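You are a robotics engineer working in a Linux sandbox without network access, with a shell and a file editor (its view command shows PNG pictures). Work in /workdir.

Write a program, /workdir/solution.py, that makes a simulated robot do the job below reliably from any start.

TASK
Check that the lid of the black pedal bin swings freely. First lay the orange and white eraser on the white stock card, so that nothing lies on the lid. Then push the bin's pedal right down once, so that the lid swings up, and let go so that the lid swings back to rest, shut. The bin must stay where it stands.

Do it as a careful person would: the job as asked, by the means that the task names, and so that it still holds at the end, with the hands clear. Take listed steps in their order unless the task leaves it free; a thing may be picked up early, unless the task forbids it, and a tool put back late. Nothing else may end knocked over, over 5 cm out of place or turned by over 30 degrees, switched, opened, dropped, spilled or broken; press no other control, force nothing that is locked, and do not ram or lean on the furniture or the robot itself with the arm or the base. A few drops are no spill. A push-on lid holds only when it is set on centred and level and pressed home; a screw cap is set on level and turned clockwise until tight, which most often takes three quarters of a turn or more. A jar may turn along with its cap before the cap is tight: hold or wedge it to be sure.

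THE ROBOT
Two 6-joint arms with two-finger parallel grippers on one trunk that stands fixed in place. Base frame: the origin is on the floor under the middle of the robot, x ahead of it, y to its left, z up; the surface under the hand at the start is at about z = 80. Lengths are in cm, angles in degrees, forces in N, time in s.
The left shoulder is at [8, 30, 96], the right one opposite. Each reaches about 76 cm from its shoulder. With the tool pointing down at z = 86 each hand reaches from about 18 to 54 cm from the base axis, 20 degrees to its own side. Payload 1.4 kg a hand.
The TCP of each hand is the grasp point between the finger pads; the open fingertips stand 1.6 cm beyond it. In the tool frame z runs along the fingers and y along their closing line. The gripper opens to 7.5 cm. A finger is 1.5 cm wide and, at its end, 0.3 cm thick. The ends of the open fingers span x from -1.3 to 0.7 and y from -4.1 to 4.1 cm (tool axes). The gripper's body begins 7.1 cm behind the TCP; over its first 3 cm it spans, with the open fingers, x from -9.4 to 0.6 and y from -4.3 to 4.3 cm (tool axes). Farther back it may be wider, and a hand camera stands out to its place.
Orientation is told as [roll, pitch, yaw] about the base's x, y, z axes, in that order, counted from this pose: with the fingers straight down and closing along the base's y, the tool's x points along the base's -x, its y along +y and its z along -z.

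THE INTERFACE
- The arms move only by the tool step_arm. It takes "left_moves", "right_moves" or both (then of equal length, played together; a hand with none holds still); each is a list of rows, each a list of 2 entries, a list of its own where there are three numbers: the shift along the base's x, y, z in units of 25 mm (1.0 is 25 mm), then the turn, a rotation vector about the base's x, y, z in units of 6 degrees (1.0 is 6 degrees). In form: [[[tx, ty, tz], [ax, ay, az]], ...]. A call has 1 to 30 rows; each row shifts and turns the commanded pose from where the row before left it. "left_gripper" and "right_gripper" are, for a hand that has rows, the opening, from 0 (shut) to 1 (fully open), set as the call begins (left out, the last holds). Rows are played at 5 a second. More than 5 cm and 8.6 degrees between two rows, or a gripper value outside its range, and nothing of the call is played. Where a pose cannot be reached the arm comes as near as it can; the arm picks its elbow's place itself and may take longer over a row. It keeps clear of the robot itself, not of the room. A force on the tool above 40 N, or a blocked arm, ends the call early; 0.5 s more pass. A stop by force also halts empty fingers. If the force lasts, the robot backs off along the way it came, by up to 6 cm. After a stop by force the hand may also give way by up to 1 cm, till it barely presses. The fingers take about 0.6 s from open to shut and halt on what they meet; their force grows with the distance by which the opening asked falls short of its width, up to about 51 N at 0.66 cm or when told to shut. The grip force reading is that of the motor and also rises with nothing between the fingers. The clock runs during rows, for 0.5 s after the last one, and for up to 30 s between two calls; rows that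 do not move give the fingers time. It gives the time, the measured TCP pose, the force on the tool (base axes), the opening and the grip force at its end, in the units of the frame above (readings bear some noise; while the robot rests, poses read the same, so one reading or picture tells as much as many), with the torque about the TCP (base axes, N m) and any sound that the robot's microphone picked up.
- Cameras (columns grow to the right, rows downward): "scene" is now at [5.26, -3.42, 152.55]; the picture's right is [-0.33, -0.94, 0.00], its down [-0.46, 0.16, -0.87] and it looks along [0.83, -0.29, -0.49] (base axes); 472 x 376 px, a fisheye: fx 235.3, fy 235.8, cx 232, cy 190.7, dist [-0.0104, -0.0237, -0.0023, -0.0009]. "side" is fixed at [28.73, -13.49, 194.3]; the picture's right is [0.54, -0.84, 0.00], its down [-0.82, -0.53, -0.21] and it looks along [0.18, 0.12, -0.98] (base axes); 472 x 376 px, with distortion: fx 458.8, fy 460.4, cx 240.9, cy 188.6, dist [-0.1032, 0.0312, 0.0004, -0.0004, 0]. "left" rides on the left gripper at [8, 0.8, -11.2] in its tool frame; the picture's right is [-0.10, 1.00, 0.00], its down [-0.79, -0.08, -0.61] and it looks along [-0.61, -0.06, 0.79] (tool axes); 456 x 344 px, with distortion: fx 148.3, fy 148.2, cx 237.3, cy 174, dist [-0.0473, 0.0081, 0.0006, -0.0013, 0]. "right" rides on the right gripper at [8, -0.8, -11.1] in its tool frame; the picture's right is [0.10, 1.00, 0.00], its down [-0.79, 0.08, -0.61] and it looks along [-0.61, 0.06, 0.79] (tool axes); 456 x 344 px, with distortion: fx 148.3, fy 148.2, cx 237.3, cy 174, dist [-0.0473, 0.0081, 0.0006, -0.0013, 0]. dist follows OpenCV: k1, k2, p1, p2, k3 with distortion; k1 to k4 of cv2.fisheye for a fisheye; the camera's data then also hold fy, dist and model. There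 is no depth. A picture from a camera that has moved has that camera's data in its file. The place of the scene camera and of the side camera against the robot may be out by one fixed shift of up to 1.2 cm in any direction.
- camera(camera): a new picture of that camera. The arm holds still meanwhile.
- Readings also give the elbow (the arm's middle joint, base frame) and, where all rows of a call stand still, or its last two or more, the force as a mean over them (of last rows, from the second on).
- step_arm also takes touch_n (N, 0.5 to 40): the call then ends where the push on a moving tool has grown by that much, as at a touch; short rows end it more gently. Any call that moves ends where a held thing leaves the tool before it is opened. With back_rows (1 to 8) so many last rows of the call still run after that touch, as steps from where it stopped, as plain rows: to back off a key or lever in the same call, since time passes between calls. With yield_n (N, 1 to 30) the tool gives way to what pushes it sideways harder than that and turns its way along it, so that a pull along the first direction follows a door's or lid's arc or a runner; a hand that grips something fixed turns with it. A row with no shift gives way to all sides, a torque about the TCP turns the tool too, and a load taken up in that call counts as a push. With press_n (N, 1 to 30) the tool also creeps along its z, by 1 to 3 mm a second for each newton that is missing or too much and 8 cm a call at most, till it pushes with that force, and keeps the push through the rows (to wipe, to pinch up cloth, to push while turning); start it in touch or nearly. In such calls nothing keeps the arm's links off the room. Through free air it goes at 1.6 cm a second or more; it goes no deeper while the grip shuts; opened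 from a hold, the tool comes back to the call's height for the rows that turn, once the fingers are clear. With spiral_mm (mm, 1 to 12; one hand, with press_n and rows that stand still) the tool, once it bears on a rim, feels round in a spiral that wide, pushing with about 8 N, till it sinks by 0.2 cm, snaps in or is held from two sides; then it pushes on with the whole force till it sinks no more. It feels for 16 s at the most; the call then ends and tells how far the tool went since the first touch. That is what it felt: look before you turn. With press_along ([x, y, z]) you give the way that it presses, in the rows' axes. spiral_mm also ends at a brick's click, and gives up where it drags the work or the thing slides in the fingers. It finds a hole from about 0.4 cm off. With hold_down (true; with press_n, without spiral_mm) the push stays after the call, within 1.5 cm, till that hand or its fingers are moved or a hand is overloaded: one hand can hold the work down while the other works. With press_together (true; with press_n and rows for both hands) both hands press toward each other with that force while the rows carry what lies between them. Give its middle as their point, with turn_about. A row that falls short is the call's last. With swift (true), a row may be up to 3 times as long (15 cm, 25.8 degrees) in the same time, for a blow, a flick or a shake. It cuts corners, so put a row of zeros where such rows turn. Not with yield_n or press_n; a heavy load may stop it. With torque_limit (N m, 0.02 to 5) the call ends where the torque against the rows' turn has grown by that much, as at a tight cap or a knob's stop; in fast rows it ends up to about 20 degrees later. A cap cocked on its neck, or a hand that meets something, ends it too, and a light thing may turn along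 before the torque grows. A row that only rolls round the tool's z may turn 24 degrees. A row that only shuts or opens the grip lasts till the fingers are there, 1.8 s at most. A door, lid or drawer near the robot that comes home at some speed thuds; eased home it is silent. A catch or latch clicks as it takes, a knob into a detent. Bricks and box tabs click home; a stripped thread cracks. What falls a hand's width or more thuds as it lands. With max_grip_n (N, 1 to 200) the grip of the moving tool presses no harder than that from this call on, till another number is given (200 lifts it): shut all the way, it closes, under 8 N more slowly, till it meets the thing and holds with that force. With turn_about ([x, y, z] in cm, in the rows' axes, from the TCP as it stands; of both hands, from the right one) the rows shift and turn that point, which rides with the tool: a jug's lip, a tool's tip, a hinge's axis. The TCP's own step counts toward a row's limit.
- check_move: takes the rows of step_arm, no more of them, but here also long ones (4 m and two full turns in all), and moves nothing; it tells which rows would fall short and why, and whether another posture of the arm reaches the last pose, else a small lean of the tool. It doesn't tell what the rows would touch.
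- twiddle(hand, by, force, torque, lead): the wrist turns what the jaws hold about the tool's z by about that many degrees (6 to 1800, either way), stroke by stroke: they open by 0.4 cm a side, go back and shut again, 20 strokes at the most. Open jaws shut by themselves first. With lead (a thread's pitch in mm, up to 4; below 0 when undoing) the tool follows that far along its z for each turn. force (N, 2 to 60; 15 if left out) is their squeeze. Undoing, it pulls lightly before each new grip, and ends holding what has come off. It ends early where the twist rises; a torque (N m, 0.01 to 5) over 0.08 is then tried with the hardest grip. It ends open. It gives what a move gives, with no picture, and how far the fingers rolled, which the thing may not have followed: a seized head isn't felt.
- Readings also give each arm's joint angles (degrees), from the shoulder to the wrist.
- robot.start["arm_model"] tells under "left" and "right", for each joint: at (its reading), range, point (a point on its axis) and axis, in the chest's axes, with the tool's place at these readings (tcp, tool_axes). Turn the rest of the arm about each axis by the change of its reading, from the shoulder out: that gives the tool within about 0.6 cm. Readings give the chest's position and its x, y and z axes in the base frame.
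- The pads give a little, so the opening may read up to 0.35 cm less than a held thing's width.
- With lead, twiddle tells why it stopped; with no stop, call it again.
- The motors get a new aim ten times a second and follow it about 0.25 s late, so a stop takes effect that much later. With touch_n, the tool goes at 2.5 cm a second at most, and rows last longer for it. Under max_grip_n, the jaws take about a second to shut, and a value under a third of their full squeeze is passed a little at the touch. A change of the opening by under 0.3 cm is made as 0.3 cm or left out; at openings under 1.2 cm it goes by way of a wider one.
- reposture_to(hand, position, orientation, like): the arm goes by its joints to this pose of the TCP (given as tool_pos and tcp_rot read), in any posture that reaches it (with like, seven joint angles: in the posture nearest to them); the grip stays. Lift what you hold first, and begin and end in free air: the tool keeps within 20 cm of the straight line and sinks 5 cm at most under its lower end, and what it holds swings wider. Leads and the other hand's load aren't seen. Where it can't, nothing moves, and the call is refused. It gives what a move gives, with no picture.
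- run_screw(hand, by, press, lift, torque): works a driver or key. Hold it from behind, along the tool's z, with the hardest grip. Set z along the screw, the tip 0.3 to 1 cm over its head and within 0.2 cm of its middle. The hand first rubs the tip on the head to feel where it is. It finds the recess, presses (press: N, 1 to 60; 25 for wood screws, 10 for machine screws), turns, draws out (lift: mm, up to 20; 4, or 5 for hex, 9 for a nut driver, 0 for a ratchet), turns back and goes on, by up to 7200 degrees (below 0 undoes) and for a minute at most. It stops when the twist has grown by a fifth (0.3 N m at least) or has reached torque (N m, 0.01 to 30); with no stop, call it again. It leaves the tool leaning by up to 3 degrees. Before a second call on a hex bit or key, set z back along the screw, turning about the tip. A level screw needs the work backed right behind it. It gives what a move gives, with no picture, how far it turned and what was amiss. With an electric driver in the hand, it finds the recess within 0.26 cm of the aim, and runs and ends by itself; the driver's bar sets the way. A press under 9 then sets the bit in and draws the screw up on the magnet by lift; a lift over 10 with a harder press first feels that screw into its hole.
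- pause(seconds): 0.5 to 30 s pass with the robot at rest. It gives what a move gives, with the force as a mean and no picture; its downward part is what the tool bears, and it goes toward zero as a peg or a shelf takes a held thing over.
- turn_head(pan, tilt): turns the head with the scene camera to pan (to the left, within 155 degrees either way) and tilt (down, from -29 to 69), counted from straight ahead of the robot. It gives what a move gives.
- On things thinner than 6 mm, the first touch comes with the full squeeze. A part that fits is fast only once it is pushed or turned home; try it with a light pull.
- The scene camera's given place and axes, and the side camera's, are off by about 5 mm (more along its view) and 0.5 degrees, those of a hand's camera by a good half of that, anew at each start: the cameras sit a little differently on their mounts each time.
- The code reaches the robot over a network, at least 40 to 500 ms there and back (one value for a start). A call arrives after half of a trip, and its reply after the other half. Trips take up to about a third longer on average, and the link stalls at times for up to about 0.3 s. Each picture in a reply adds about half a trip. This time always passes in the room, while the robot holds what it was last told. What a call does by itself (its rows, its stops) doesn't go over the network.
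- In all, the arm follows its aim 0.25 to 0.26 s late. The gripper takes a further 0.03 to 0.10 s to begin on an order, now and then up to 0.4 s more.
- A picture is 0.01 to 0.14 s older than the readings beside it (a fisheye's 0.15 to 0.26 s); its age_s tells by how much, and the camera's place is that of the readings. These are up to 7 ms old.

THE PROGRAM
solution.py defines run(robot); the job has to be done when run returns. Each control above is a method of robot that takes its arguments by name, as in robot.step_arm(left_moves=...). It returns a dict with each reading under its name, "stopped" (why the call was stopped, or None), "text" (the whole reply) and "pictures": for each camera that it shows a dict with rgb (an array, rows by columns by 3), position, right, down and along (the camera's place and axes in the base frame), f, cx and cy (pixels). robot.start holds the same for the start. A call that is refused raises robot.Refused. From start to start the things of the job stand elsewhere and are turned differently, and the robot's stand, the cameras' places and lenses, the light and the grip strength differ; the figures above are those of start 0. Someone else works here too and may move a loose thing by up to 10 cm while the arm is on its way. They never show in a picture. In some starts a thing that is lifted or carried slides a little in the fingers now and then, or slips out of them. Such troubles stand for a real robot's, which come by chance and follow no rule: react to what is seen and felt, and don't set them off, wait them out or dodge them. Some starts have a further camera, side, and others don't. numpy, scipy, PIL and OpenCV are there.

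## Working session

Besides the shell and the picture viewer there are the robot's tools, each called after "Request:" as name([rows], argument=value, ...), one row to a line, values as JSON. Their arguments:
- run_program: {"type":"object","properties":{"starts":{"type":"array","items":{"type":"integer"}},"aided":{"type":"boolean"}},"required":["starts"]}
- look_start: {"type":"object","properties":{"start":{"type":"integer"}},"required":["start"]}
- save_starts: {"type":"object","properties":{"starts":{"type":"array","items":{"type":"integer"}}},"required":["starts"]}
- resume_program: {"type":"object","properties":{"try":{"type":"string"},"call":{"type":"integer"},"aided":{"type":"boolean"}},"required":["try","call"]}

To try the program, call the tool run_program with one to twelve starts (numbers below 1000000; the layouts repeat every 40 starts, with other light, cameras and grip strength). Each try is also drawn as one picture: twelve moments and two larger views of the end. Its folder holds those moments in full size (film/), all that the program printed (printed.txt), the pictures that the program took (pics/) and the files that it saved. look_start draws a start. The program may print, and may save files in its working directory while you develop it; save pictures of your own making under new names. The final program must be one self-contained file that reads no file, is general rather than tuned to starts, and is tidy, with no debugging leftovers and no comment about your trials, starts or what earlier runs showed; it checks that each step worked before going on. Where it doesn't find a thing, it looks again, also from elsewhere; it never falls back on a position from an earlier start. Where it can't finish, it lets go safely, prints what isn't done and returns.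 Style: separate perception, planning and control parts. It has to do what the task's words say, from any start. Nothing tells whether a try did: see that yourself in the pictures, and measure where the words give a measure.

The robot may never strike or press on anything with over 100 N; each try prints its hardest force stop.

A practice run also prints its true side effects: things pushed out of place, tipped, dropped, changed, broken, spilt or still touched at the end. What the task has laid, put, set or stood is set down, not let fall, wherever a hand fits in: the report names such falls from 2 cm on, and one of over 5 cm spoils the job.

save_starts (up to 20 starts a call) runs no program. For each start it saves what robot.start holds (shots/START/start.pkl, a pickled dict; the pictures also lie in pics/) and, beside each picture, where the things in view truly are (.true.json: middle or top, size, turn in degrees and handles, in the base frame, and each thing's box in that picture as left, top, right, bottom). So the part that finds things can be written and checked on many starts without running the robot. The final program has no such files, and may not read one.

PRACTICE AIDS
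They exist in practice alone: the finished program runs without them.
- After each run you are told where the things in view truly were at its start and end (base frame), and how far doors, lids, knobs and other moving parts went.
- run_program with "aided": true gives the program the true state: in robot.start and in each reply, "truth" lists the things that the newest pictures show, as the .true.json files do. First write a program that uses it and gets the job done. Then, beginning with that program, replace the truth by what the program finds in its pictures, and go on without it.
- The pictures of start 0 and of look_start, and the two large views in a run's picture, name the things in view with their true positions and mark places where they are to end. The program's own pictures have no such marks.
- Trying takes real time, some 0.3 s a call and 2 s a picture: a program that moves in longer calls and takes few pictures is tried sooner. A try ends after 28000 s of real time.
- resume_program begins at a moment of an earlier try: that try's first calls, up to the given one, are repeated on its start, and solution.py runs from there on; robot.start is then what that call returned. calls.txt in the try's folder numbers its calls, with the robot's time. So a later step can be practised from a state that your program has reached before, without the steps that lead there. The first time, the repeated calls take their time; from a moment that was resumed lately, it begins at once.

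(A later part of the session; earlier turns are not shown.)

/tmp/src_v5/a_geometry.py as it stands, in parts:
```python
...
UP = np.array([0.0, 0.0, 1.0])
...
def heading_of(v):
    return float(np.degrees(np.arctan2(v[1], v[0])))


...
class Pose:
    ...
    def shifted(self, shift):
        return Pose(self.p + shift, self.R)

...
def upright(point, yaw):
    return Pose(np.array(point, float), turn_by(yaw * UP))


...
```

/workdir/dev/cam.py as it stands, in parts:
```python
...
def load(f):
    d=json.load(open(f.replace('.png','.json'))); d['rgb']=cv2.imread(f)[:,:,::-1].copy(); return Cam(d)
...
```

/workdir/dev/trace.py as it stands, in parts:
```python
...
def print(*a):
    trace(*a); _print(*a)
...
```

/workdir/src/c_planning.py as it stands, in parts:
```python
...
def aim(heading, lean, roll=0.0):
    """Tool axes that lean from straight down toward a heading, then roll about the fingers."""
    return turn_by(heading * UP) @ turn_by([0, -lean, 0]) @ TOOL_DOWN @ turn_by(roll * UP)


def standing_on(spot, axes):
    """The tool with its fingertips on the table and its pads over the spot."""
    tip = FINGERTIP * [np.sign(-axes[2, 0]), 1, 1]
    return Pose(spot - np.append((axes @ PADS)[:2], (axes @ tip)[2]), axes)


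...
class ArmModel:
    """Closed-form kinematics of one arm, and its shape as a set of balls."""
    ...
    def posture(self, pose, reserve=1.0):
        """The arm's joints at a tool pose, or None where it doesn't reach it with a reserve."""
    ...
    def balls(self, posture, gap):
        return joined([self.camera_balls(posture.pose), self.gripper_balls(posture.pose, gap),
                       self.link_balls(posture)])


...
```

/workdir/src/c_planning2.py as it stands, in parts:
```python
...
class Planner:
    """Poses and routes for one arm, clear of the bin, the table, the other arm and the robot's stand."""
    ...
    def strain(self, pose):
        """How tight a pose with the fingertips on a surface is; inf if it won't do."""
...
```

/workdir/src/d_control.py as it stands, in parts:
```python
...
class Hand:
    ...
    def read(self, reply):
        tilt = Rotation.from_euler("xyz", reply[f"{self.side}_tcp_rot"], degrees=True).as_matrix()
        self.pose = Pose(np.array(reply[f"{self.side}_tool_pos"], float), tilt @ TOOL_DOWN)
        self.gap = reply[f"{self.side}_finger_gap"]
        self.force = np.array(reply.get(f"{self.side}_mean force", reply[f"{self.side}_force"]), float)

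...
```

```bash
cd /workdir && cat src/b_2things.py; cat tools/q4.py tools/q3.py tools/env.py tools/tr.sh
```

```text
def turned(profile):
    return np.array([radius * level(angle) + z * UP for radius, z in profile for angle in range(0, 360, 9)])


def eraser_part(start, end):
    half = ERASER_SIZE / 2
    return box_corners([start, -half[1], -half[2]], [end, half[1], half[2]])


TAB = Solid(box_corners(*LID_TAB), "dark", 12)
LID = [Solid(turned(LID_PROFILE), "dark", 80), TAB]
PEDAL_PLATE = Solid(box_corners(*PEDAL), "dark", 30)
BIN = [Solid(turned([*LID_PROFILE, (BIN_RADIUS, RIM_BOTTOM)]), "dark", 140), TAB, PEDAL_PLATE,
       Solid(turned(BODY_PROFILE), "dark", 160), Solid(turned(FOOT_PROFILE), "dark", 60)]
CARD = [Solid(box_corners([*-CARD_SIZE / 2, -0.05], [*CARD_SIZE / 2, 0.05]), "white", 48)]
SLEEVE_START = ERASER_SIZE[0] / 2 - SLEEVE_LENGTH
SLEEVE_MIDDLE = np.array([SLEEVE_START + SLEEVE_LENGTH / 2, 0.0, 0.0])
ERASER = [Solid(eraser_part(SLEEVE_START, ERASER_SIZE[0] / 2), "orange", 32, lambda n: np.abs(n[:, 0]) > 0.5),
          Solid(eraser_part(-ERASER_SIZE[0] / 2, SLEEVE_START), "white", 20, lambda n: n[:, 0] > 0.5)]
WORK_AREA = np.array([(24.0, -48.0), (78.0, 48.0)])
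WIDE_SLACK, NARROW_SLACK = (1.5, 1.5, 1.5, 3, 3, 2), (0.5, 0.5, 0.6, 1, 1.5, 1)


def in_work_area(points):
    return ((points[..., :2] > WORK_AREA[0]) & (points[..., :2] < WORK_AREA[1])).all(axis=-1)


def best_of(view, solids, poses, needed):
    score, pose = max(((support(view, solids, pose), pose) for pose in poses), key=lambda s: s[0], default=(0, None))
    return pose if score > needed else None


def mount_error(view, tool, gap):
    """How far a hand's camera sits from its given place, in its own axes, as the open fingers show it."""
    fingers = [Solid((FINGER + [0, gap / 2, 0]) * [1, side, 1], "dark", 30) for side in (-1, 1)]
    seen, merit = Fit(view.with_arms(), fingers, tool, (0.3, 0.25, 0.3, 0.01, 0.01, 0.01), tool).anywhere()
    return (tool.p - seen.p) @ view.pose.R if merit > 0.4 else np.zeros(3)


def find_bin(view):
    """The bin anywhere on the table, in a picture from above; its height takes up the camera's error."""
    shifts, places, scores = grid(np.arange(-6, 6, 1.5), np.arange(-6, 6, 1.5), [0]), [], []
    for middle in grid(np.arange(44, 70, 12), np.arange(-36, 37, 12), [TABLE_Z]):
        bin_ = upright(middle, 180)
        scores.append(Outline.of(BIN, bin_, view).contrast(view, bin_, 4.0, shifts))
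        places.append(middle + shifts)
    places, fits = np.vstack(places), []
    for index in peaks(np.concatenate(scores), places, 3, 4.0):
        bin_ = Fit(view, BIN, upright(places[index], 180), (2, 2, 1.2, 0.01, 0.01, 0.01)).near()
        turns = [upright(bin_.p, yaw) for yaw in sorted(range(120, 241, 10), key=lambda yaw: abs(yaw - 180))]
        bin_ = max(turns, key=lambda pose: support(view, BIN, pose) - 0.0004 * abs(wrap(pose.yaw - 180)))
        fits.append(Fit(view, BIN, bin_, (1, 1, 1, 0.01, 0.01, 2)).near())
    return best_of(view, BIN, fits, 0.4)


def refine_bin(view, bin_, spot, seen_before=False):
    """The bin as a hand's camera sees it, or None. The slack holds at the spot, along the line of sight first.

    A wrist may sag so much that the spot lies far above or below its expected place. Unless the picture bears out
    the last look, the search therefore starts at several heights.
    """
    anchor = upright(spot, heading_of(spot - view.pose.p))
    fits = [Fit(view, BIN, bin_, NARROW_SLACK, anchor).anywhere()] if seen_before else []
    for rise in () if fits and fits[0][1] > 0.24 else (0.0, -3.0, 3.0):
        start = bin_.carried(anchor, Pose(spot + rise * UP, anchor.R @ turn_by([0, -1.2 * rise, 0])))
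        fit, merit = Fit(view, BIN, start, WIDE_SLACK, anchor.shifted(rise * UP)).anywhere()
        fits.append((fit, merit - 0.007 * abs(rise) - 0.06 * seen_before))
    bin_, merit = max(fits, key=lambda option: option[1])
    return bin_ if merit > 0.18 else None


def find_card(view, bin_, around, spread, slack):
    """The card on the table, within spread of a pose; slack is how far off the table's height and slope may be."""
    steps = np.arange(-spread, spread + 0.1, 1.3)
    places = grid(steps, steps, [0]) + [*around.p[:2], TABLE_Z]
    places = places[in_work_area(places) & view.shows(view.project(places))
                    & ~BIN[3].hides(bin_.to_local(view.pose.p), bin_.to_local(places))]
    if not len(places):
        return None
    turns = [upright([*around.p[:2], TABLE_Z], yaw) for yaw in range(0, 180, 12)]
    width = 1.0 + (0.6 + 0.6 * slack[0]) * view.scale_at(around.p)
    scores = np.array([Outline.of(CARD, card, view).contrast(view, card, width, places - card.p) for card in turns])
    starts = [Pose(places[index], turns[scores[:, index].argmax()].R)
              for index in peaks(scores.max(axis=0), places, 6, 2.5)]
    fits = [Fit(view, CARD, card, (1.5, 1.5, *slack, slack[1], 8)).anywhere()[0] for card in [around, *starts]]
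    return best_of(view, CARD, fits, 0.45)


def find_card_anywhere(view, bin_, slack):
    return find_card(view, bin_, upright([*WORK_AREA.mean(axis=0), TABLE_Z], 0), 48, slack)


def orange_spots(view):
    """The middle and the area of each orange patch."""
    labels, _ = ndimage.label(view.is_orange & (view.open > 0))
    for label, area in enumerate(np.bincount(labels.ravel())[1:], 1):
        if area >= 6:
            yield np.array(ndimage.center_of_mass(view.orange, labels, label))[::-1], area


def orange_on_lid(view, bin_):
    """A point for each orange pixel on the lid, and the area that such a pixel stands for."""
    top = bin_.to_base(LID_PROFILE[0, 1] * UP)
    points = view.at_height(np.argwhere(view.is_orange)[:, ::-1], top[2] + 1.0)
    return points[np.linalg.norm(points - top, axis=1) < CROWN_RADIUS + 4], view.scale_at(top) ** -2


def find_eraser(view, scene, slack):
    """The eraser on the lid or on the table, or None.

    On the card only its sleeve shows; there the scene's eraser, if it is near, tells which end is which.
    """
    def on_lid(point, yaw):
        return eraser_on_lid(scene.bin, point, yaw)

    def solids(eraser):
        return ERASER[:1] if scene.card and is_over_card(eraser.p, scene.card) else ERASER

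    def merit(eraser):
        near = scene.eraser and np.linalg.norm(eraser.p - scene.eraser.p) < 7
        like = 0.3 - 0.005 * min(abs(wrap(eraser.yaw - scene.eraser.yaw)), 80) if near else 0
        return support(view, solids(eraser), eraser, scene.bin) + like

    fits = []
    for pixel, area in orange_spots(view):
        point, seat = view.at_height(pixel, lid_height(scene.bin, scene.bin.p) + 0.5), on_lid
        for _ in range(3):
            point = view.at_height(pixel, lid_height(scene.bin, point) + 0.8)
        if np.linalg.norm((point - scene.bin.p)[:2]) > BIN_RADIUS or view.pose.p[2] < point[2] + 5:
            point, seat = view.at_height(pixel, TABLE_Z + 0.8), eraser_on_table
        if not in_work_area(point) or not 1.5 < area / view.scale_at(point) ** 2 < 40:
            continue
        turns = [seat(point - SLEEVE_MIDDLE[0] * level(yaw), yaw) for yaw in range(0, 360, 15)]
        scores = np.array([merit(eraser) for eraser in turns])
        for eraser in (turns[i] for i in peaks(scores, np.array([eraser.R[:, 0] for eraser in turns]), 3, 0.7)):
            eraser = Fit(view, solids(eraser), eraser, (0.8, 0.8, *slack, slack[1], 10), behind=scene.bin).near()
            fits.append(on_lid(eraser.p, eraser.yaw) if seat is on_lid else eraser)
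    fits = [eraser for eraser in fits if sleeve_showing(view, eraser, scene.bin)[0] > 0.45]
    eraser = max(fits, key=merit, default=None)
    return eraser if eraser and merit(eraser) > 0.55 else None


def find_eraser_by_card(view, scene, slack):
    """The eraser on or beside the card, which shows better than it does how high the table is; or None."""
    card = np.linalg.norm(scene.card.p - scene.eraser.p) < 9 and find_card(view, scene.bin, scene.card, 4, slack)
    if not card:
        return None
    flat = upright([*card.p[:2], TABLE_Z], card.yaw)
    eraser = find_eraser(view.placed(view.pose.carried(card, flat)), replace(scene, card=flat), (0.1, 0.1))
    return eraser and eraser.carried(flat, card)


def find_held_eraser(view, pads, hold):
    """The hold as the hand's camera shows it, else as given. pads is where the hold has the eraser level."""
    def hold_of(eraser):
        nose = eraser.R @ level(hold.yaw)
        ahead, _, up = nose @ pads.R
        return replace(hold, lean=hold.lean + heading_of([ahead, -up]), ahead=(eraser.p - pads.p) @ nose)

    def merit(eraser):
        seen = hold_of(eraser)
        return support(view, ERASER, eraser) - 0.0015 * abs(seen.lean - hold.lean) - 0.02 * abs(seen.ahead - hold.ahead)

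    shifts, options = grid(np.arange(-3.6, 3.7, 0.3), [0], (-1.0, -0.65, -0.3, 0.05)), []
    for droop in range(-132, 73, 8):
        axes = pads.R @ turn_by([0, droop, 0])
        eraser = Pose(pads.p, axes @ turn_by(hold.yaw * UP))
        scores = Outline.of(ERASER, eraser, view).contrast(view, eraser, 3.0, shifts @ axes.T)
        eraser = eraser.shifted(axes @ shifts[scores.argmax()])
        options.append(Fit(view, ERASER, eraser, (0.4, 0.3, 0.25, 0.5, 5, 0.5), eraser).near())
    options = [eraser for eraser in options if np.greater(sleeve_showing(view, eraser), (0.45, 80)).all()]
    eraser = max(options, key=merit, default=None)
    return hold_of(eraser) if eraser and support(view, ERASER, eraser) > 0.55 else hold


def sleeve_showing(view, eraser, bin_=None, blur=0):
    """How orange the picture is where the sleeve should show, and over how many pixels that is."""
    sight = unit(eraser.to_local(view.pose.p) - SLEEVE_MIDDLE)
    along = np.linspace(-1.4, 1.4, 5)
    top = grid(along, (-0.6, 0, 0.6), [np.sign(sight[2]) * 0.6])
    side = grid(along, [np.sign(sight[1]) * 1.1], (-0.2, 0.2))
    points = eraser.to_base(np.vstack([top, side]) + SLEEVE_MIDDLE)
    faces = SLEEVE_LENGTH * ERASER_SIZE[1:] * np.abs(sight[:0:-1]) * view.scale_at(eraser.p) ** 2
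    pixels = view.project(points)
    areas = np.repeat(faces / [len(top), len(side)], [len(top), len(side)]) * view.shows(pixels)
    if bin_:
        areas *= ~BIN[0].hides(bin_.to_local(view.pose.p), bin_.to_local(points))
    purity = ndimage.maximum_filter(view.purity, 2 * blur + 1)
    return float(view.sample(purity, pixels) @ areas / (areas.sum() + 1e-9)), float(areas.sum())


def shows_print(view, eraser):
    """Whether the sleeve's top is less orange along its middle than to both sides. Only its true top is printed."""
    across, along = np.linspace(-1.5, 1.5, 25), np.linspace(-1.1, 1.1, 12)
    points = eraser.to_base(grid(along, across, [ERASER_SIZE[2] / 2]) + SLEEVE_MIDDLE)
    profile = view.sample(view.orange, view.project(points)).reshape(len(along), -1).mean(axis=0)
    sides = np.minimum(np.maximum.accumulate(profile), np.maximum.accumulate(profile[::-1])[::-1])
    return (sides - profile).max() / profile.max()


def lid_angle(view, bin_):
    """How far the lid stands open."""
    hinge, eye = bin_.to_base(HINGE), bin_.to_local(view.pose.p)

    def merit(angle):
        lid = bin_.carried(Pose(hinge, np.eye(3)), Pose(hinge, turn_by(-angle * bin_.R[:, 1])))
        outline = Outline.of(LID, lid, view)
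        free = ~BIN[3].hides(eye, bin_.to_local(lid.to_base(outline.points)), reach=1e3)
        outline = Outline(outline.points[free], outline.ways[free], outline.layers[free])
        return outline.contrast(view, lid, 2.0) * free.sum() / (free.sum() + 8)

    return max(range(0, 95, 3), key=merit)


def clutter(view, point):
    """From 0 up: how much the picture shows other than bare table round a point."""
    pixels = view.project(grid(np.arange(-5, 5.1), np.arange(-5, 5.1), [0]) + [*point[:2], TABLE_Z])
    shades, clear_steps = (view.sample(layer, pixels) for layer in view.layers["dark"])
    return float(2 * np.abs(shades - np.median(shades)).mean() / clear_steps.mean() + 1 - view.shows(pixels).mean())
exec(open('tools/env.py').read())
st=pickle.load(open(sorted(glob.glob('shots/*/start.pkl'))[0],'rb'))
arms={s:ArmModel(st,s) for s in('left','right')}
print(arms['left'].limits.tolist())
for b in ((50,-10),(60,-5),(55,-15)):
  B=upright([*b,80],180); print('bin',b)
  for x,dy in product((43,48),(17,25)):
    row=''
    for s,o in(('left','right'),('right','left')):
        ob=arms[o].balls(arms[o].posture(arms[o].rest),7.5); P=Planner(arms[s],B,ob)
        p=np.array([x,b[1]+dy,80.]); h=heading_of(p-arms[s].base)
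        row+=' '+s[0]+':'+''.join('-' if (g:=P.rolling_grasp(eraser_on_table(p,h+a),lambda g:0)) is None else str(min(9,int(g.cost))) for a in range(0,180,15))
        pl=P.placing(Hold(s,58,0,90),[p],lambda q:0 if q.lean>=42 else np.inf); row+=f' {pl and (pl.lean,round(pl.cost,1))}'
    print('  ',x,b[1]+dy,row)
exec(open('tools/env.py').read())
R=[]
for pat in ('02[0-9]_*','032_*'):
  for l in logs(pat,('left','right'),('look_at_eraser',)):
    sc=unflat(l['args'])[0]
    if is_on_lid(sc.eraser): continue
    v=view_of(l); e=find_eraser(v,sc,(1.0,2.5))
    if e is None: R.append((np.nan,l['id'],0,0)); continue
    d=v.pose.p-e.p
    R.append((shows_print(v,e),l['id'],np.degrees(np.arccos(d[2]/np.linalg.norm(d))),np.linalg.norm(d)))
R.sort(key=lambda r:np.nan_to_num(r[0],nan=-1))
print(len(R)); print([(round(float(r[0]),2),r[1],round(r[2]),round(r[3])) for r in R[:10]]); print(np.nanpercentile([r[0] for r in R],[10,50,90]))
import os; os.environ['OMP_NUM_THREADS']=os.environ['OPENBLAS_NUM_THREADS']='1'
import sys,pickle,glob,time,json; sys.path[:0]=['dev','tools']
for f in ['src/a_geometry.py']+sorted(glob.glob('src/b_*.py'))+['src/c_planning.py','src/c_planning2.py']: exec(compile(open(f).read(),f,'exec'))
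np.set_printoptions(precision=2,suppress=True,linewidth=170)
def logs(pat,cam=None,tag=None):
    for f in sorted(glob.glob(f'runs/{pat}/log.pkl')):
        for i,l in enumerate(pickle.load(open(f,'rb'))):
            if 'hands' in l and (cam is None or l['cam'] in cam) and (tag is None or l['tag'] in tag): l['id']=f.split('/')[1]+f':{i}'; yield l
def unflat(x):
    if isinstance(x,list): return [unflat(y) for y in x]
    if isinstance(x,tuple): return Pose(*x[1:]) if x[0]=='P' else Hold(*x[1:]) if x[0]=='H' else Scene(*map(unflat,x[1:]))
    return x
def view_of(l):
    B=[h[3] for h in l['hands'].values()]
    for p,R,gap,_ in l['hands'].values(): B.append(ArmModel.finger_balls(Pose(p,R),gap))
    v=View(l['pic'],(np.vstack([b[0] for b in B]),np.concatenate([b[1] for b in B])))
    return v.shifted(v.pose.R@l.get('mounts',{}).get(l['cam'],np.zeros(3)))
def true_scene(t):
    b=t['pedal bin']['centre']; B=upright([b[0],b[1],80],t['pedal bin']['yaw']-90); e=t['eraser']; c=t['stock card']; p=np.array(e['centre'])
    return Scene(B,upright(c['centre'],c['yaw']),eraser_on_lid(B,p,e['yaw']+180) if p[2]>100 else eraser_on_table(p,e['yaw']+180))
def draw(l,v,items,sc=2,box=None,g=0.6,text=''):
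    rgb=l['pic']['rgb']; x0,y0,x1,y1=box or (0,0,rgb.shape[1],rgb.shape[0])
    pad=cv2.copyMakeBorder((rgb*(0.6+0.4*v.open[...,None])).astype(np.uint8),200,200,200,200,0)
    im=cv2.resize((255*(pad[y0+200:y1+200,x0+200:x1+200,::-1]/255.)**g).astype(np.uint8),None,fx=sc,fy=sc,interpolation=cv2.INTER_CUBIC)
    for solids,pose,col in items:
        if pose is None: continue
        for u in (Outline.of(solids,pose,v).in_picture(v,pose)[0]-[x0,y0]+0.5)*sc-0.5:
            if np.abs(u).max()<4000: cv2.circle(im,tuple(int(round(a*8)) for a in u),8,col,-1,cv2.LINE_AA,3)
    cv2.putText(im,text or l['id'],(3,12),0,0.45,(0,255,255),1)
    return im
def sheet(ims,nc,out='view/g.png'):
    H=max(i.shape[0] for i in ims);W=max(i.shape[1] for i in ims)
    ims=[cv2.copyMakeBorder(i,0,H-i.shape[0],0,W-i.shape[1],0) for i in ims]
    while len(ims)%nc: ims.append(ims[0]*0)
    cv2.imwrite(out,np.vstack([np.hstack(ims[i:i+nc]) for i in range(0,len(ims),nc)]))
#!/bin/bash
# tr.sh run [head]
sed 's/  */ /g; s/\[ /[/g' runs/$1/trace.txt | cut -c1-${3:-190} | head -${2:-100}
```

```bash
cd /workdir && cat src/b_1fit.py; cat dev/trace.py
```

```text
# ======================================================================================
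# Perception
# ======================================================================================

WIDEST_RAY = 1.15
EDGE_WEIGHT = 0.5
SEARCH_REACH = 50
SEARCH_DRAWS = 4000


class View:
    """One picture with its camera.

    Its layers tell how dark, white and orange each pixel is, and how large a clear step is there.
    """

    def __init__(self, picture, arm_balls):
        left, _, right = np.linalg.svd(np.array([picture[axis] for axis in ("right", "down", "along")]).T)
        self.pose = Pose(np.array(picture["position"], float), left @ right)
        self.focal = np.array([picture["f"], picture.get("fy", picture["f"])])
        self.centre = np.array([picture["cx"], picture["cy"]])
        self.fisheye = picture.get("model") == "fisheye"
        self.dist = np.zeros(5)
        self.dist[:len(picture.get("dist", []))] = picture.get("dist", [])
        rgb = cv2.GaussianBlur(np.asarray(picture["rgb"], np.float32), (0, 0), 0.6)
        red, green, blue = rgb.transpose(2, 0, 1)
        grey, white = rgb.mean(axis=2), rgb.min(axis=2)
        self.orange = np.clip(np.minimum((red - green) / 0.42, (green - blue) / 0.35), 0, None)
        self.purity = self.orange / (red + 15)
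        self.is_orange = (self.orange > 25) & (self.purity > 0.5)
        self.layers = {"dark": (-grey, (cv2.GaussianBlur(grey, (0, 0), 5) + 12) / 3),
                       "white": (white, (cv2.GaussianBlur(white, (0, 0), 5) + 40) / 6),
                       "orange": (self.orange, np.full_like(grey, 70))}
        self.open = self.uncovered(*arm_balls)

    def placed(self, pose):
        view = copy(self)
        view.pose = pose
        return view

    def shifted(self, shift):
        return self.placed(self.pose.shifted(shift))

    def with_arms(self):
        """The same view, not leaving out the parts where the arms show."""
        view = copy(self)
        view.open = np.ones_like(self.open)
        return view

    def scale_at(self, point):
        """Pixels to the cm."""
        return self.focal[0] / np.linalg.norm(point - self.pose.p)

    def uncovered(self, centres, radii, step=4):
        """1 where no part of an arm shows, else 0."""
        rows, columns = self.orange.shape
        grid = np.stack(np.meshgrid(np.arange(0, columns, step), np.arange(0, rows, step)), axis=-1)
        offsets = centres - self.pose.p
        distances = np.linalg.norm(offsets, axis=1)
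        apart = distances > radii + 1.5
        edge = np.sqrt(distances[apart] ** 2 - radii[apart] ** 2)
        covered = (self.rays(grid + (step - 1) / 2) @ offsets[apart].T > edge).any(axis=-1)
        return np.kron(~covered, np.ones((step, step), np.float32))[:rows, :columns]

    def bend(self, angle):
        """How far from the picture's middle, in focal lengths, a ray at this angle to the axis shows."""
        k = self.dist
        if self.fisheye:
            return angle * np.polyval([*k[3::-1], 1], angle ** 2)
        return np.tan(angle) * np.polyval([k[4], k[1], k[0], 1], np.tan(angle) ** 2)

    def project(self, points):
        local = self.pose.to_local(points)
        aside = np.hypot(local[..., 0], local[..., 1]) + 1e-9
        angle = np.minimum(np.arctan2(aside, local[..., 2]), WIDEST_RAY)
        return self.centre + self.focal * local[..., :2] * (self.bend(angle) / aside)[..., None]

    def rays(self, pixels):
        flat = (np.asarray(pixels, float) - self.centre) / self.focal
        aside = np.linalg.norm(flat, axis=-1, keepdims=True) + 1e-9
        angles = np.linspace(0, WIDEST_RAY, 400)
        angle = np.interp(aside, self.bend(angles), angles)
        return np.concatenate([flat / aside * np.sin(angle), np.cos(angle)], axis=-1) @ self.pose.R.T

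    def at_height(self, pixels, z):
        rays = self.rays(pixels)
        return self.pose.p + rays * (z - self.pose.p[2]) / np.minimum(rays[..., 2:], -0.02)

    @staticmethod
    def sample(layer, pixels):
        return ndimage.map_coordinates(layer, [pixels[..., 1], pixels[..., 0]], order=1, mode="nearest")

    def shows(self, pixels):
        inside = ((pixels > 2) & (pixels < np.array(self.orange.shape[::-1]) - 3)).all(axis=-1)
        within_lens = np.linalg.norm((pixels - self.centre) / self.focal, axis=-1) < self.bend(WIDEST_RAY) - 0.03
        return inside & within_lens & (self.sample(self.open, pixels) > 0.5)


class Solid:
    """A convex shape that stands out in one layer of a picture, but for any faces left out."""

    def __init__(self, corners, layer, samples, left_out=None):
        hull = ConvexHull(corners)
        self.layer, self.samples, self.planes = layer, samples, hull.equations
        self.triangles, self.neighbours = hull.points[hull.simplices], hull.neighbors.copy()
        sides = np.diff(self.triangles, axis=1)
        clockwise = (np.cross(sides[:, 0], sides[:, 1]) * self.planes[:, :3]).sum(1) < 0
        self.triangles[clockwise] = self.triangles[clockwise, ::-1]
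        self.neighbours[clockwise] = self.neighbours[clockwise, ::-1]
        self.counted = ~left_out(self.planes[:, :3]) if left_out else np.ones(len(self.planes), bool)

    def outline(self, eye):
        """Points spread evenly round the shape as seen from the eye, and the outline's way at each."""
        facing = (self.planes[:, :3] @ eye + self.planes[:, 3] > 0) & self.counted
        face, corner = np.nonzero(facing[:, None] & ~facing[self.neighbours])
        if not len(face):
            return np.zeros((0, 3)), np.zeros((0, 3))
        starts, ends = self.triangles[face, (corner + 1) % 3], self.triangles[face, (corner + 2) % 3]
        lengths = np.linalg.norm(unit(ends - eye) - unit(starts - eye), axis=1) + 1e-9
        passed = np.cumsum(lengths)
        marks = (np.arange(self.samples) + 0.5) / self.samples * passed[-1]
        edge = np.searchsorted(passed, marks)
        way = (ends - starts)[edge]
        return ends[edge] - way * ((passed[edge] - marks) / lengths[edge])[:, None], unit(way)

    def hides(self, eye, points, reach=1.0):
        """Which of the lines from the eye to the points, drawn out by reach, meet the shape."""
        height = self.planes[:, :3] @ eye + self.planes[:, 3]
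        approach = (eye - points) @ self.planes[:, :3].T
        crossing = height / np.where(approach == 0, 1e-9, approach)
        enters = np.where(approach >= 0, crossing, 0).max(axis=1, initial=0)
        return enters < np.where(approach < 0, crossing, reach).min(axis=1, initial=reach)


@dataclass(frozen=True)
class Outline:
    """Points on a thing's outline in its own frame, the way along it, and the layer that shows each."""
    points: np.ndarray
    ways: np.ndarray
    layers: np.ndarray

    @staticmethod
    def of(solids, pose, view, behind=None):
        """Solids of one layer merge where they overlap; behind is a bin that may hide the thing."""
        eye, parts = pose.to_local(view.pose.p), []
        for solid in solids:
            points, ways = solid.outline(eye)
            keep = np.ones(len(points), bool)
            for other in solids:
                if other is not solid and other.layer == solid.layer:
                    keep &= ~other.hides(eye, points, reach=1e3)
            for other in BIN if behind else ():
                keep &= ~other.hides(behind.to_local(view.pose.p), behind.to_local(pose.to_base(points) + 0.25 * UP))
            parts.append((points[keep], ways[keep], np.full(keep.sum(), solid.layer)))
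        return Outline(*joined(parts))

    def in_picture(self, view, pose, shifts=np.zeros(3)):
        """The points' pixels and outward normals, with the thing at the pose, shifted in many ways at once."""
        points = pose.to_base(self.points) + shifts[..., None, :]
        pixels = view.project(points)
        along = unit(view.project(points + 0.05 * self.ways @ pose.R.T) - pixels + 1e-12)
        return pixels, along[..., ::-1] * [-1, 1]

    def steps(self, view, pixels, normals, width):
        """How much more each point's layer shows just inside than just outside, in clear steps."""
        steps = np.zeros(pixels.shape[:-1])
        for name in set(self.layers):
            mine = self.layers == name
            values, clear_step = view.layers[name]
            here, out = pixels[..., mine, :], width * normals[..., mine, :]
            step = view.sample(values, here - out) - view.sample(values, here + out)
            steps[..., mine] = step / view.sample(clear_step, here)
        return steps

    def edges(self, view, pixels, normals, offsets):
        """How strong an edge along the outline lies at each offset from each point.

        The glossy bin may be lighter than what is behind it, and its gleams have soft borders:
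        for it, sharpness counts more than the step's sign.
        """
        probes = pixels + offsets[..., None] * normals
        strength = self.steps(view, probes, normals, 1.0)
        if (self.layers == "dark").all():
            along = 2 * normals[..., ::-1] * [1, -1]
            fine = (strength + sum(self.steps(view, probes + s * along, normals, 1.0) for s in (-1, 1))) / 3
            sharp = np.abs(fine) - 0.3 * np.abs(self.steps(view, probes, normals, 4.0)) - 0.02
            strength = sharp * np.where(fine > 0, 4.0, 2.0)
        return np.clip(strength, 0, None) * view.shows(probes)

    def nearest_edges(self, view, pixels, normals, reach):
        """How far out along each normal the picture's edge lies, and how far that is to be trusted."""
        shares = np.linspace(-1, 1, 61)[:, None]
        offsets, each = shares * reach, np.arange(len(pixels))
        strength = self.edges(view, pixels, normals, offsets)
        best = (np.sqrt(np.minimum(strength, 1.5)) * (1 - 0.4 * shares ** 2)).argmax(axis=0)
        crest = np.clip(strength - 0.6 * strength[best, each], 0, None) * (np.abs(offsets - offsets[best, each]) < 2)
        trust = np.clip(strength[best, each] / 0.4 - 0.25, 0, 1) * view.shows(pixels)
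        return (crest * offsets).sum(0) / (crest.sum(0) + 1e-9), trust

    def likelihood(self, view, pixels, normals, reach):
        """For each whole offset up to reach, how like the thing's border it is: an edge, plain on its inside."""
        strength = self.edges(view, pixels, normals, np.arange(-reach - 12, reach + 1.0)[:, None])
        edge = strength / (strength + 0.3)
        inside = sum(edge[first:first + 2 * reach + 1] for first in range(8)) / 8
        return (ndimage.maximum_filter1d(edge, 3, axis=0)[12:] + edge[12:]) / 2 - 0.6 * inside

    def contrast(self, view, pose, width, shifts=np.zeros(3)):
        """From 0 to 1: how well the picture bears out the outline. Parts not in view count a little."""
        pixels, normals = self.in_picture(view, pose, shifts)
        steps = np.clip(self.steps(view, pixels, normals, width), -0.5, 1)
        shown = view.shows(pixels)
        return (steps * shown).sum(-1) / (shown.sum(-1) + 0.15 * (~shown).sum(-1) + 1e-9)


class Fit:
    """Moves a thing till its outline lies on edges of the picture.

    slack holds how far it may be off along and about the anchor's axes; a change counts in these units.
    """

    def __init__(self, view, solids, pose, slack, anchor=None, behind=None):
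        self.view, self.solids, self.pose, self.behind = view, solids, pose, behind
        self.slack, self.anchor = np.array(slack, float), anchor or upright(pose.p, 0)

    def moved(self, change):
        shift, turn = (change * self.slack).reshape(2, 3)
        return self.pose.carried(self.anchor, Pose(self.anchor.to_base(shift), self.anchor.R @ turn_by(turn)))

    def linearised(self, change):
        """The outline, its pixels and normals, and how far each part of a change takes them along these."""
        outline = Outline.of(self.solids, self.moved(change), self.view, self.behind)
        pixels, normals = outline.in_picture(self.view, self.moved(change))
        nudged = np.array([outline.in_picture(self.view, self.moved(change + 0.01 * axis))[0] for axis in np.eye(6)])
        return outline, pixels, normals, ((nudged - pixels) * normals).sum(2).T / 0.01

    def settled(self, change, shares):
        """Follows the nearest edges, which are sought ever closer by."""
        for share in shares:
            outline, pixels, normals, slopes = self.linearised(change)
            reach = np.clip(share * np.linalg.norm(slopes, axis=1), 2.0, 36.0)
            misses, trust = outline.nearest_edges(self.view, pixels, normals, reach)
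            step = np.zeros(6)
            for tolerance in (1.0, 0.6, 0.4, 0.4):
                weights = EDGE_WEIGHT * trust / (1 + ((misses - slopes @ step) / (tolerance * reach)) ** 2) ** 2
                weighted = slopes.T * weights / (1 + (0.2 * reach) ** 2)
                step = np.linalg.solve(weighted @ slopes + np.eye(6), weighted @ misses - change)
            change = change + step
        return change

    def near(self):
        return self.moved(self.settled(np.zeros(6), (1.0, 0.7, 0.45, 0.3, 0.15, 0.08)))

    def merits(self, likelihoods, shown, changes):
        return likelihoods @ shown / (shown.sum() + 0.3 * (~shown).sum() + 1e-9) - 0.006 * (changes ** 2).sum(-1)

    def merit(self, change):
        outline, pixels, normals, _ = self.linearised(change)
        return self.merits(outline.likelihood(self.view, pixels, normals, 0)[0], self.view.shows(pixels), change)

    def guesses(self, count):
        """Changes that each lay four points on edges drawn by lot; the best of them that differ."""
        outline, pixels, normals, slopes = self.linearised(np.zeros(6))
        table, shown = outline.likelihood(self.view, pixels, normals, SEARCH_REACH), self.view.shows(pixels)
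        offsets = np.arange(-SEARCH_REACH, SEARCH_REACH + 1.0)
        odds = np.clip(table, 0, None) ** 2 * (table >= ndimage.maximum_filter1d(table, 5, axis=0)) * shown
        odds *= np.exp(-0.5 * (offsets[:, None] / (1.5 * np.linalg.norm(slopes, axis=1) + 1)) ** 2)
        if not odds.any():
            return []
        lots = np.random.default_rng(0).choice(odds.size, (SEARCH_DRAWS, 4), p=odds.ravel() / odds.sum())
        rows, points = np.unravel_index(lots, odds.shape)
        drawn = slopes[points].transpose(0, 2, 1)
        changes = (drawn @ np.linalg.solve(slopes[points] @ drawn + 2 * np.eye(4), offsets[rows, None]))[..., 0]
        moves = changes @ slopes.T
        rows = np.clip(np.rint(moves).astype(int) + SEARCH_REACH, 0, 2 * SEARCH_REACH)
        scores = self.merits(ndimage.gaussian_filter1d(table, 1, axis=0)[rows, np.arange(len(pixels))], shown, changes)
        return changes[peaks(scores + 1, moves[:, shown] / np.sqrt(shown.sum()), count, 3.0)]

    def anywhere(self):
        """The best of many fits within the slack, and its merit."""
        changes = [self.settled(guess, (0.4, 0.25, 0.15, 0.08, 0.08)) for guess in [np.zeros(6), *self.guesses(8)]]
        change = max(changes, key=self.merit)
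        return self.moved(change), self.merit(change)


def support(view, solids, pose, behind=None):
    return float(Outline.of(solids, pose, view, behind).contrast(view, pose, 1.6))


def grid(*axes):
    return np.array(list(product(*axes)), float)


def peaks(scores, places, count, apart):
    """The indices of the best scores whose places lie apart."""
    scores, found = scores.copy(), []
    while len(found) < count and scores.max() > 0:
        found.append(int(scores.argmax()))
        scores[np.linalg.norm(places - places[found[-1]], axis=1) < apart] = 0
    return found


# ---- development only
import pickle, traceback, time as _time
LOG=[]; STATE={}; MOVES=[]; NO_SIDE=False
_print=print
def trace(*a):
    with open('trace.txt','a') as f: _print(*a,file=f)
def print(*a):
    trace(*a); _print(*a)
def T(n):
    return STATE.get(n)
def flat(x):
    if isinstance(x,Pose): return ('P',x.p,x.R)
    if isinstance(x,Scene): return ('S',flat(x.bin),flat(x.card),flat(x.eraser))
    if isinstance(x,Hold): return ('H',x.side,x.lean,x.ahead,x.yaw)
    if isinstance(x,tuple): return list(x)
    if isinstance(x,list): return [flat(y) for y in x]
    return x
class Spy:
    def __init__(s,robot):
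        s.r=robot; s.start=dict(robot.start)
        if NO_SIDE: s.start['pictures']={k:v for k,v in robot.start['pictures'].items() if k!='side'}
        s.Refused=robot.Refused; s.note(robot.start)
    def note(s,r):
        for t in r.get('truth') or []: STATE[t['name']]=t
        if 'time' in r: STATE['time']=r['time']
        return r
    def step_arm(s,**k):
        r=s.note(s.r.step_arm(**k)); STATE['calls']=STATE.get('calls',0)+1
        if r['stopped'] or r.get('heard') or 'out of reach' in r['text']: trace('   !!',r['time'],r['stopped'],r.get('heard'),[l for l in r['text'].split('\n') if 'reach' in l])
        return r
    def turn_head(s,**k): return s.note(s.r.turn_head(**k))
    def pause(s,**k): return s.note(s.r.pause(**k))
    def camera(s,**k):
        r=s.note(s.r.camera(**k)); H=STATE['hands']
        LOG.append(dict(args=flat(STATE.get('args')),tag=STATE.get('tag'),cam=k['camera'],pic=r['pictures'][k['camera']],truth={n:t for n,t in STATE.items() if isinstance(t,dict) and 'centre' in t},seen=[t['name'] for t in r.get('truth') or []],
            mounts=STATE['eyes'].mount_errors,hands={n:(h.pose.p,h.pose.R,h.gap,h.balls()) for n,h in H.items()}))
        return r
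def er():
    t=T('eraser'); return f"E{t['centre']} y{t['yaw']} t{t['tilt']}" if t else ''
def cd():
    t=T('stock card'); return f" C{t['centre'][:2]} y{t['yaw']}" if t else ''
def traced(cls,name,fmt):
    f=getattr(cls,name)
    def g(s,*a,**k):
        STATE['tag']=name if cls.__name__.endswith('Eyes') else STATE.get('tag')
        if cls.__name__=='Eyes': STATE['args']=[x for x in a if not isinstance(x,Hand)]
        r=f(s,*a,**k); m=fmt(s,r,*a)
        if m is not None: trace(f"{STATE.get('time',0):6.1f} {name}",m)
        return r
    setattr(cls,name,g)
def gs(g): return f"{g.hold.side} c{g.cost:.1f} h{g.heading:.0f} l{g.hold.lean} a{g.hold.ahead:.1f} {'L' if g.hold.endwise else 'W'}{' SWEEP' if g.sweep.any() else ''} {g.pose.p.round(1)}"
def ps(p): return p and f"{p.p.round(1)} y{p.yaw:.0f}"
def hs(h): return f"{h.pose.p} lag{(h.pose.p-h.aimed.p).round(1)} F{h.force.round()} gap {h.gap}"
traced(Job,'choose_grasp',lambda s,r:gs(r)+f" skew {wrap(r.heading-s.scene.eraser.yaw,180):.0f}")
traced(Hand,'sweep',lambda s,r,w:hs(s)+' '+er())
traced(Job,'straddle_eraser',lambda s,r,h,g:gs(g))
traced(Job,'release_on',lambda s,r,h,p:f"h{p.heading:.0f} l{p.lean} c{p.cost:.1f} {p.eraser.p.round(1)} "+er()+cd())
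traced(Job,'rise',lambda s,r,h,*a:f"gap {h.gap} "+er())
traced(Hand,'land',lambda s,r,h,fl,**k:f"{r:.2f} free {fl:.1f} "+hs(s)+' '+er())
traced(Hand,'grip',lambda s,r,*a:f"{a} gap {s.gap} "+er())
traced(Hand,'press',lambda s,r,*a:f"{r:.2f} "+hs(s)+f" pedal {(T('pedal') or {}).get('now')}")
traced(Eyes,'survey',lambda s,r,*a:f"bin {ps(r.bin)} card {ps(r.card)} er {ps(r.eraser)} "+er()+cd())
traced(Eyes,'look_around',lambda s,r,*a:f"card {ps(r.card)} er {ps(r.eraser)} "+er()+cd())
def _o(s,r):
    b=STATE.get('orange0') or r
    if traceback.extract_stack()[-3].name!='check_unmoved': STATE['orange0']=b=r
    return ' '.join(f"{len(n)*a:.1f}/{(np.linalg.norm(n[:,None]-o,axis=2).min(1,initial=99)>0.8).sum()*a:.1f}" for (o,_),(n,a) in zip(b,r))+' '+er()
traced(Eyes,'orange_from_above',_o)
for _n in('look_at_lid','look_at_eraser'): traced(Eyes,_n,lambda s,r,*a:f"bin turn {turn_between(turn_by(180*UP),r.bin.R).round(1)} er {ps(r.eraser)} "+er())
traced(Eyes,'look_at_card',lambda s,r,*a:f"card {ps(r[0].card)} tilt {r[1].lean-np.degrees(np.arccos(-a[0].pose.R[2,2])):.0f} a{r[1].ahead:.1f} "+er()+cd())
traced(Eyes,'look_at_pedal',lambda s,r,*a:r and f"{pedal_spot(r).round(1)} turn {turn_between(turn_by(180*UP),r.R).round(1)}")
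traced(Eyes,'lid_angle',lambda s,r,*a:r)
_play=Hand.play
def _p(s,rows,*a,**k):
    try: _play(s,rows,*a,**k)
    finally: MOVES.append(dict(t=STATE.get('time'),side=s.side,aim=flat(s.aimed),pose=flat(s.pose),gap=s.gap,force=s.force,rows=len(rows),er=T('eraser'),card=T('stock card'),fn=[f.name for f in traceback.extract_stack()[-7:-1] if len(f.name)>2]))
Hand.play=_p
_init=Job.__init__
def _i(s,robot):
    _init(s,robot); STATE['hands']=s.hands; STATE['eyes']=s.eyes; trace('mounts',{k:v.round(2).tolist() for k,v in s.eyes.mount_errors.items()},'side' in robot.start['pictures'])
Job.__init__=_i
_run=run
def run(robot):
    try: _run(Spy(robot))
    finally:
        pickle.dump(LOG,open('log.pkl','wb')); pickle.dump(MOVES,open('moves.pkl','wb')); trace('time',STATE.get('time'),'calls',STATE.get('calls'))
```

```bash
cd /workdir && cat > tools/q5.py <<'EOF'
exec(open('tools/env.py').read())
st=pickle.load(open(sorted(glob.glob('shots/*/start.pkl'))[0],'rb'))
arms={s:ArmModel(st,s) for s in('left','right')}
print(arms['left'].limits.tolist(), arms['left'].base)
B=upright([55,-10,80],180)
ob=arms['right'].balls(arms['right'].posture(arms['right'].rest),7.5); P=Planner(arms['left'],B,ob)
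for x,y in product((43,48),(0,7,15,25)):
    p=np.array([x,y,80.]); h=heading_of(p-arms['left'].base); row=''
    for sw in (0,30,60,90,-30,-60,-90):
        ok=[l for l in range(-36,70,3) if np.isfinite(P.strain(standing_on(p,aim(h+sw,l)).shifted(3*UP)))]
        row+=f' sw{sw}:{min(ok,default=None)}..{max(ok,default=None)}'
    print(x,y,round(np.linalg.norm((p-arms['left'].base)[:2])),row)
EOF
python3 tools/q5.py; python3 - <<'EOF'
import glob,json
for f in sorted(glob.glob('/workdir/shots/*/pics/*scene*.true.json'))[:40:3]:
    t=json.load(open(f)); t=t if isinstance(t,list) else t.get('things',t)
    print(f.split('/')[3],[(x['name'],[round(v) for v in x.get('centre',[])][:2]) for x in t if x['name'] not in('pedal','lid','eraser')])
EOF
ls runs | tail -30 | tr '\n' ' '
```

```text
[[-148.0, 173.0], [-88.0, 118.0], [2.0, 175.0], [-88.0, 88.0], [2.0, 178.0], [-118.0, 118.0]] [ 6.   29.99 96.  ]
43 0 48  sw0:33..63 sw30:42..63 sw60:54..63 sw90:None..None sw-30:39..63 sw-60:54..63 sw-90:None..None
43 7 44  sw0:18..63 sw30:21..63 sw60:-18..63 sw90:-36..9 sw-30:18..63 sw-60:18..63 sw-90:18..54
43 15 40  sw0:-12..63 sw30:-15..63 sw60:-27..63 sw90:-36..48 sw-30:-12..63 sw-60:-6..63 sw-90:-18..51
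43 25 37  sw0:-15..63 sw30:-18..63 sw60:-33..63 sw90:-36..48 sw-30:-18..63 sw-60:-33..63 sw-90:-36..48
48 0 52  sw0:54..63 sw30:None..None sw60:None..None sw90:None..None sw-30:48..63 sw-60:63..63 sw-90:None..None
48 7 48  sw0:27..63 sw30:33..63 sw60:-3..6 sw90:-36..9 sw-30:21..63 sw-60:21..63 sw-90:30..48
48 15 45  sw0:-3..63 sw30:-6..63 sw60:-15..63 sw90:-36..36 sw-30:-6..63 sw-60:-6..63 sw-90:-9..54
48 25 42  sw0:-9..63 sw30:-9..63 sw60:-21..63 sw90:-36..51 sw-30:-9..63 sw-60:-21..63 sw-90:-36..51
0 [('stock card', [57, 16]), ('pedal bin', [60, -10]), ('sponge', [68, 33]), ('rubber stamp', [68, -38]), ('spray bottle', [68, 48]), ('ink pad', [77, -29]), ('spray bottle trigger', [66, 51]), ('pedal bin lid', [60, -10])]
11 [('stock card', [53, 15]), ('sponge', [58, 33]), ('rubber stamp', [58, -38]), ('pedal bin', [50, -10]), ('spray bottle', [58, 48]), ('ink pad', [67, -29]), ('spray bottle trigger', [56, 51]), ('pedal bin lid', [50, -10]), ('microfibre cloth', [76, 38]), ('label roll', [78, -29]), ('price card', [75, 15]), ('print key', [66, -62]), ('label station lid', [76, -54]), ('price card', [80, 15])]
14 [('stock card', [62, 11]), ('pedal bin', [60, -10]), ('sponge', [68, 33]), ('rubber stamp', [68, -38]), ('spray bottle', [68, 48]), ('ink pad', [77, -29]), ('spray bottle trigger', [66, 51]), ('pedal bin lid', [60, -10])]
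17 [('stock card', [51, 16]), ('rubber stamp', [68, -33]), ('sponge', [68, 38]), ('pedal bin', [60, -5]), ('spray bottle', [68, 53]), ('ink pad', [77, -24]), ('pedal bin lid', [60, -5])]
2 [('stock card', [33, 2]), ('sponge', [58, 28]), ('spray bottle', [58, 43]), ('pedal bin', [50, -15]), ('spray bottle trigger', [56, 46]), ('ink pad', [67, -34]), ('microfibre cloth', [76, 33]), ('pedal bin lid', [50, -15]), ('price card', [75, 10])]
22 [('stock card', [49, 18]), ('rubber stamp', [68, -33]), ('sponge', [68, 38]), ('pedal bin', [60, -5]), ('spray bottle', [68, 53]), ('ink pad', [77, -24]), ('spray bottle trigger', [66, 56]), ('pedal bin lid', [60, -5])]
25 [('stock card', [50, 13]), ('sponge', [58, 33]), ('rubber stamp', [58, -38]), ('pedal bin', [50, -10]), ('spray bottle', [58, 48]), ('ink pad', [67, -29]), ('spray bottle trigger', [56, 51]), ('pedal bin lid', [50, -10]), ('microfibre cloth', [76, 38]), ('label roll', [78, -29]), ('price card', [75, 15]), ('print key', [66, -62]), ('label station lid', [76, -54]), ('price card', [80, 15])]
28 [('stock card', [43, 15]), ('sponge', [63, 33]), ('pedal bin', [55, -10]), ('rubber stamp', [63, -38]), ('spray bottle', [62, 48]), ('ink pad', [72, -29]), ('spray bottle trigger', [61, 51]), ('pedal bin lid', [55, -10]), ('microfibre cloth', [81, 38]), ('price card', [80, 15]), ('label roll', [83, -29]), ('print key', [71, -62])]
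4 [('stock card', [57, 19]), ('sponge', [63, 33]), ('rubber stamp', [63, -38]), ('pedal bin', [55, -10]), ('spray bottle', [62, 48]), ('ink pad', [72, -29]), ('spray bottle trigger', [61, 51]), ('pedal bin lid', [55, -10]), ('microfibre cloth', [81, 38]), ('price card', [80, 15]), ('label roll', [83, -29]), ('print key', [71, -62])]
7 [('stock card', [44, 4]), ('sponge', [63, 28]), ('spray bottle', [62, 43]), ('pedal bin', [55, -15]), ('spray bottle trigger', [61, 46]), ('rubber stamp', [63, -43]), ('pedal bin lid', [55, -15]), ('ink pad', [72, -34]), ('microfibre cloth', [81, 33])]
029_start30 029_start34 029_start70 029_start72 030_start430 030_start431 030_start432 030_start433 030_start434 030_start435 030_start436 030_start437 030_start438 030_start439 030_start440 030_start441 031_start448 031_start450 031_start451 031_start454 031_start455 031_start456 031_start457 031_start458 031_start459 031_start460 031_start461 031_start462 032_start454 032_start457 
```

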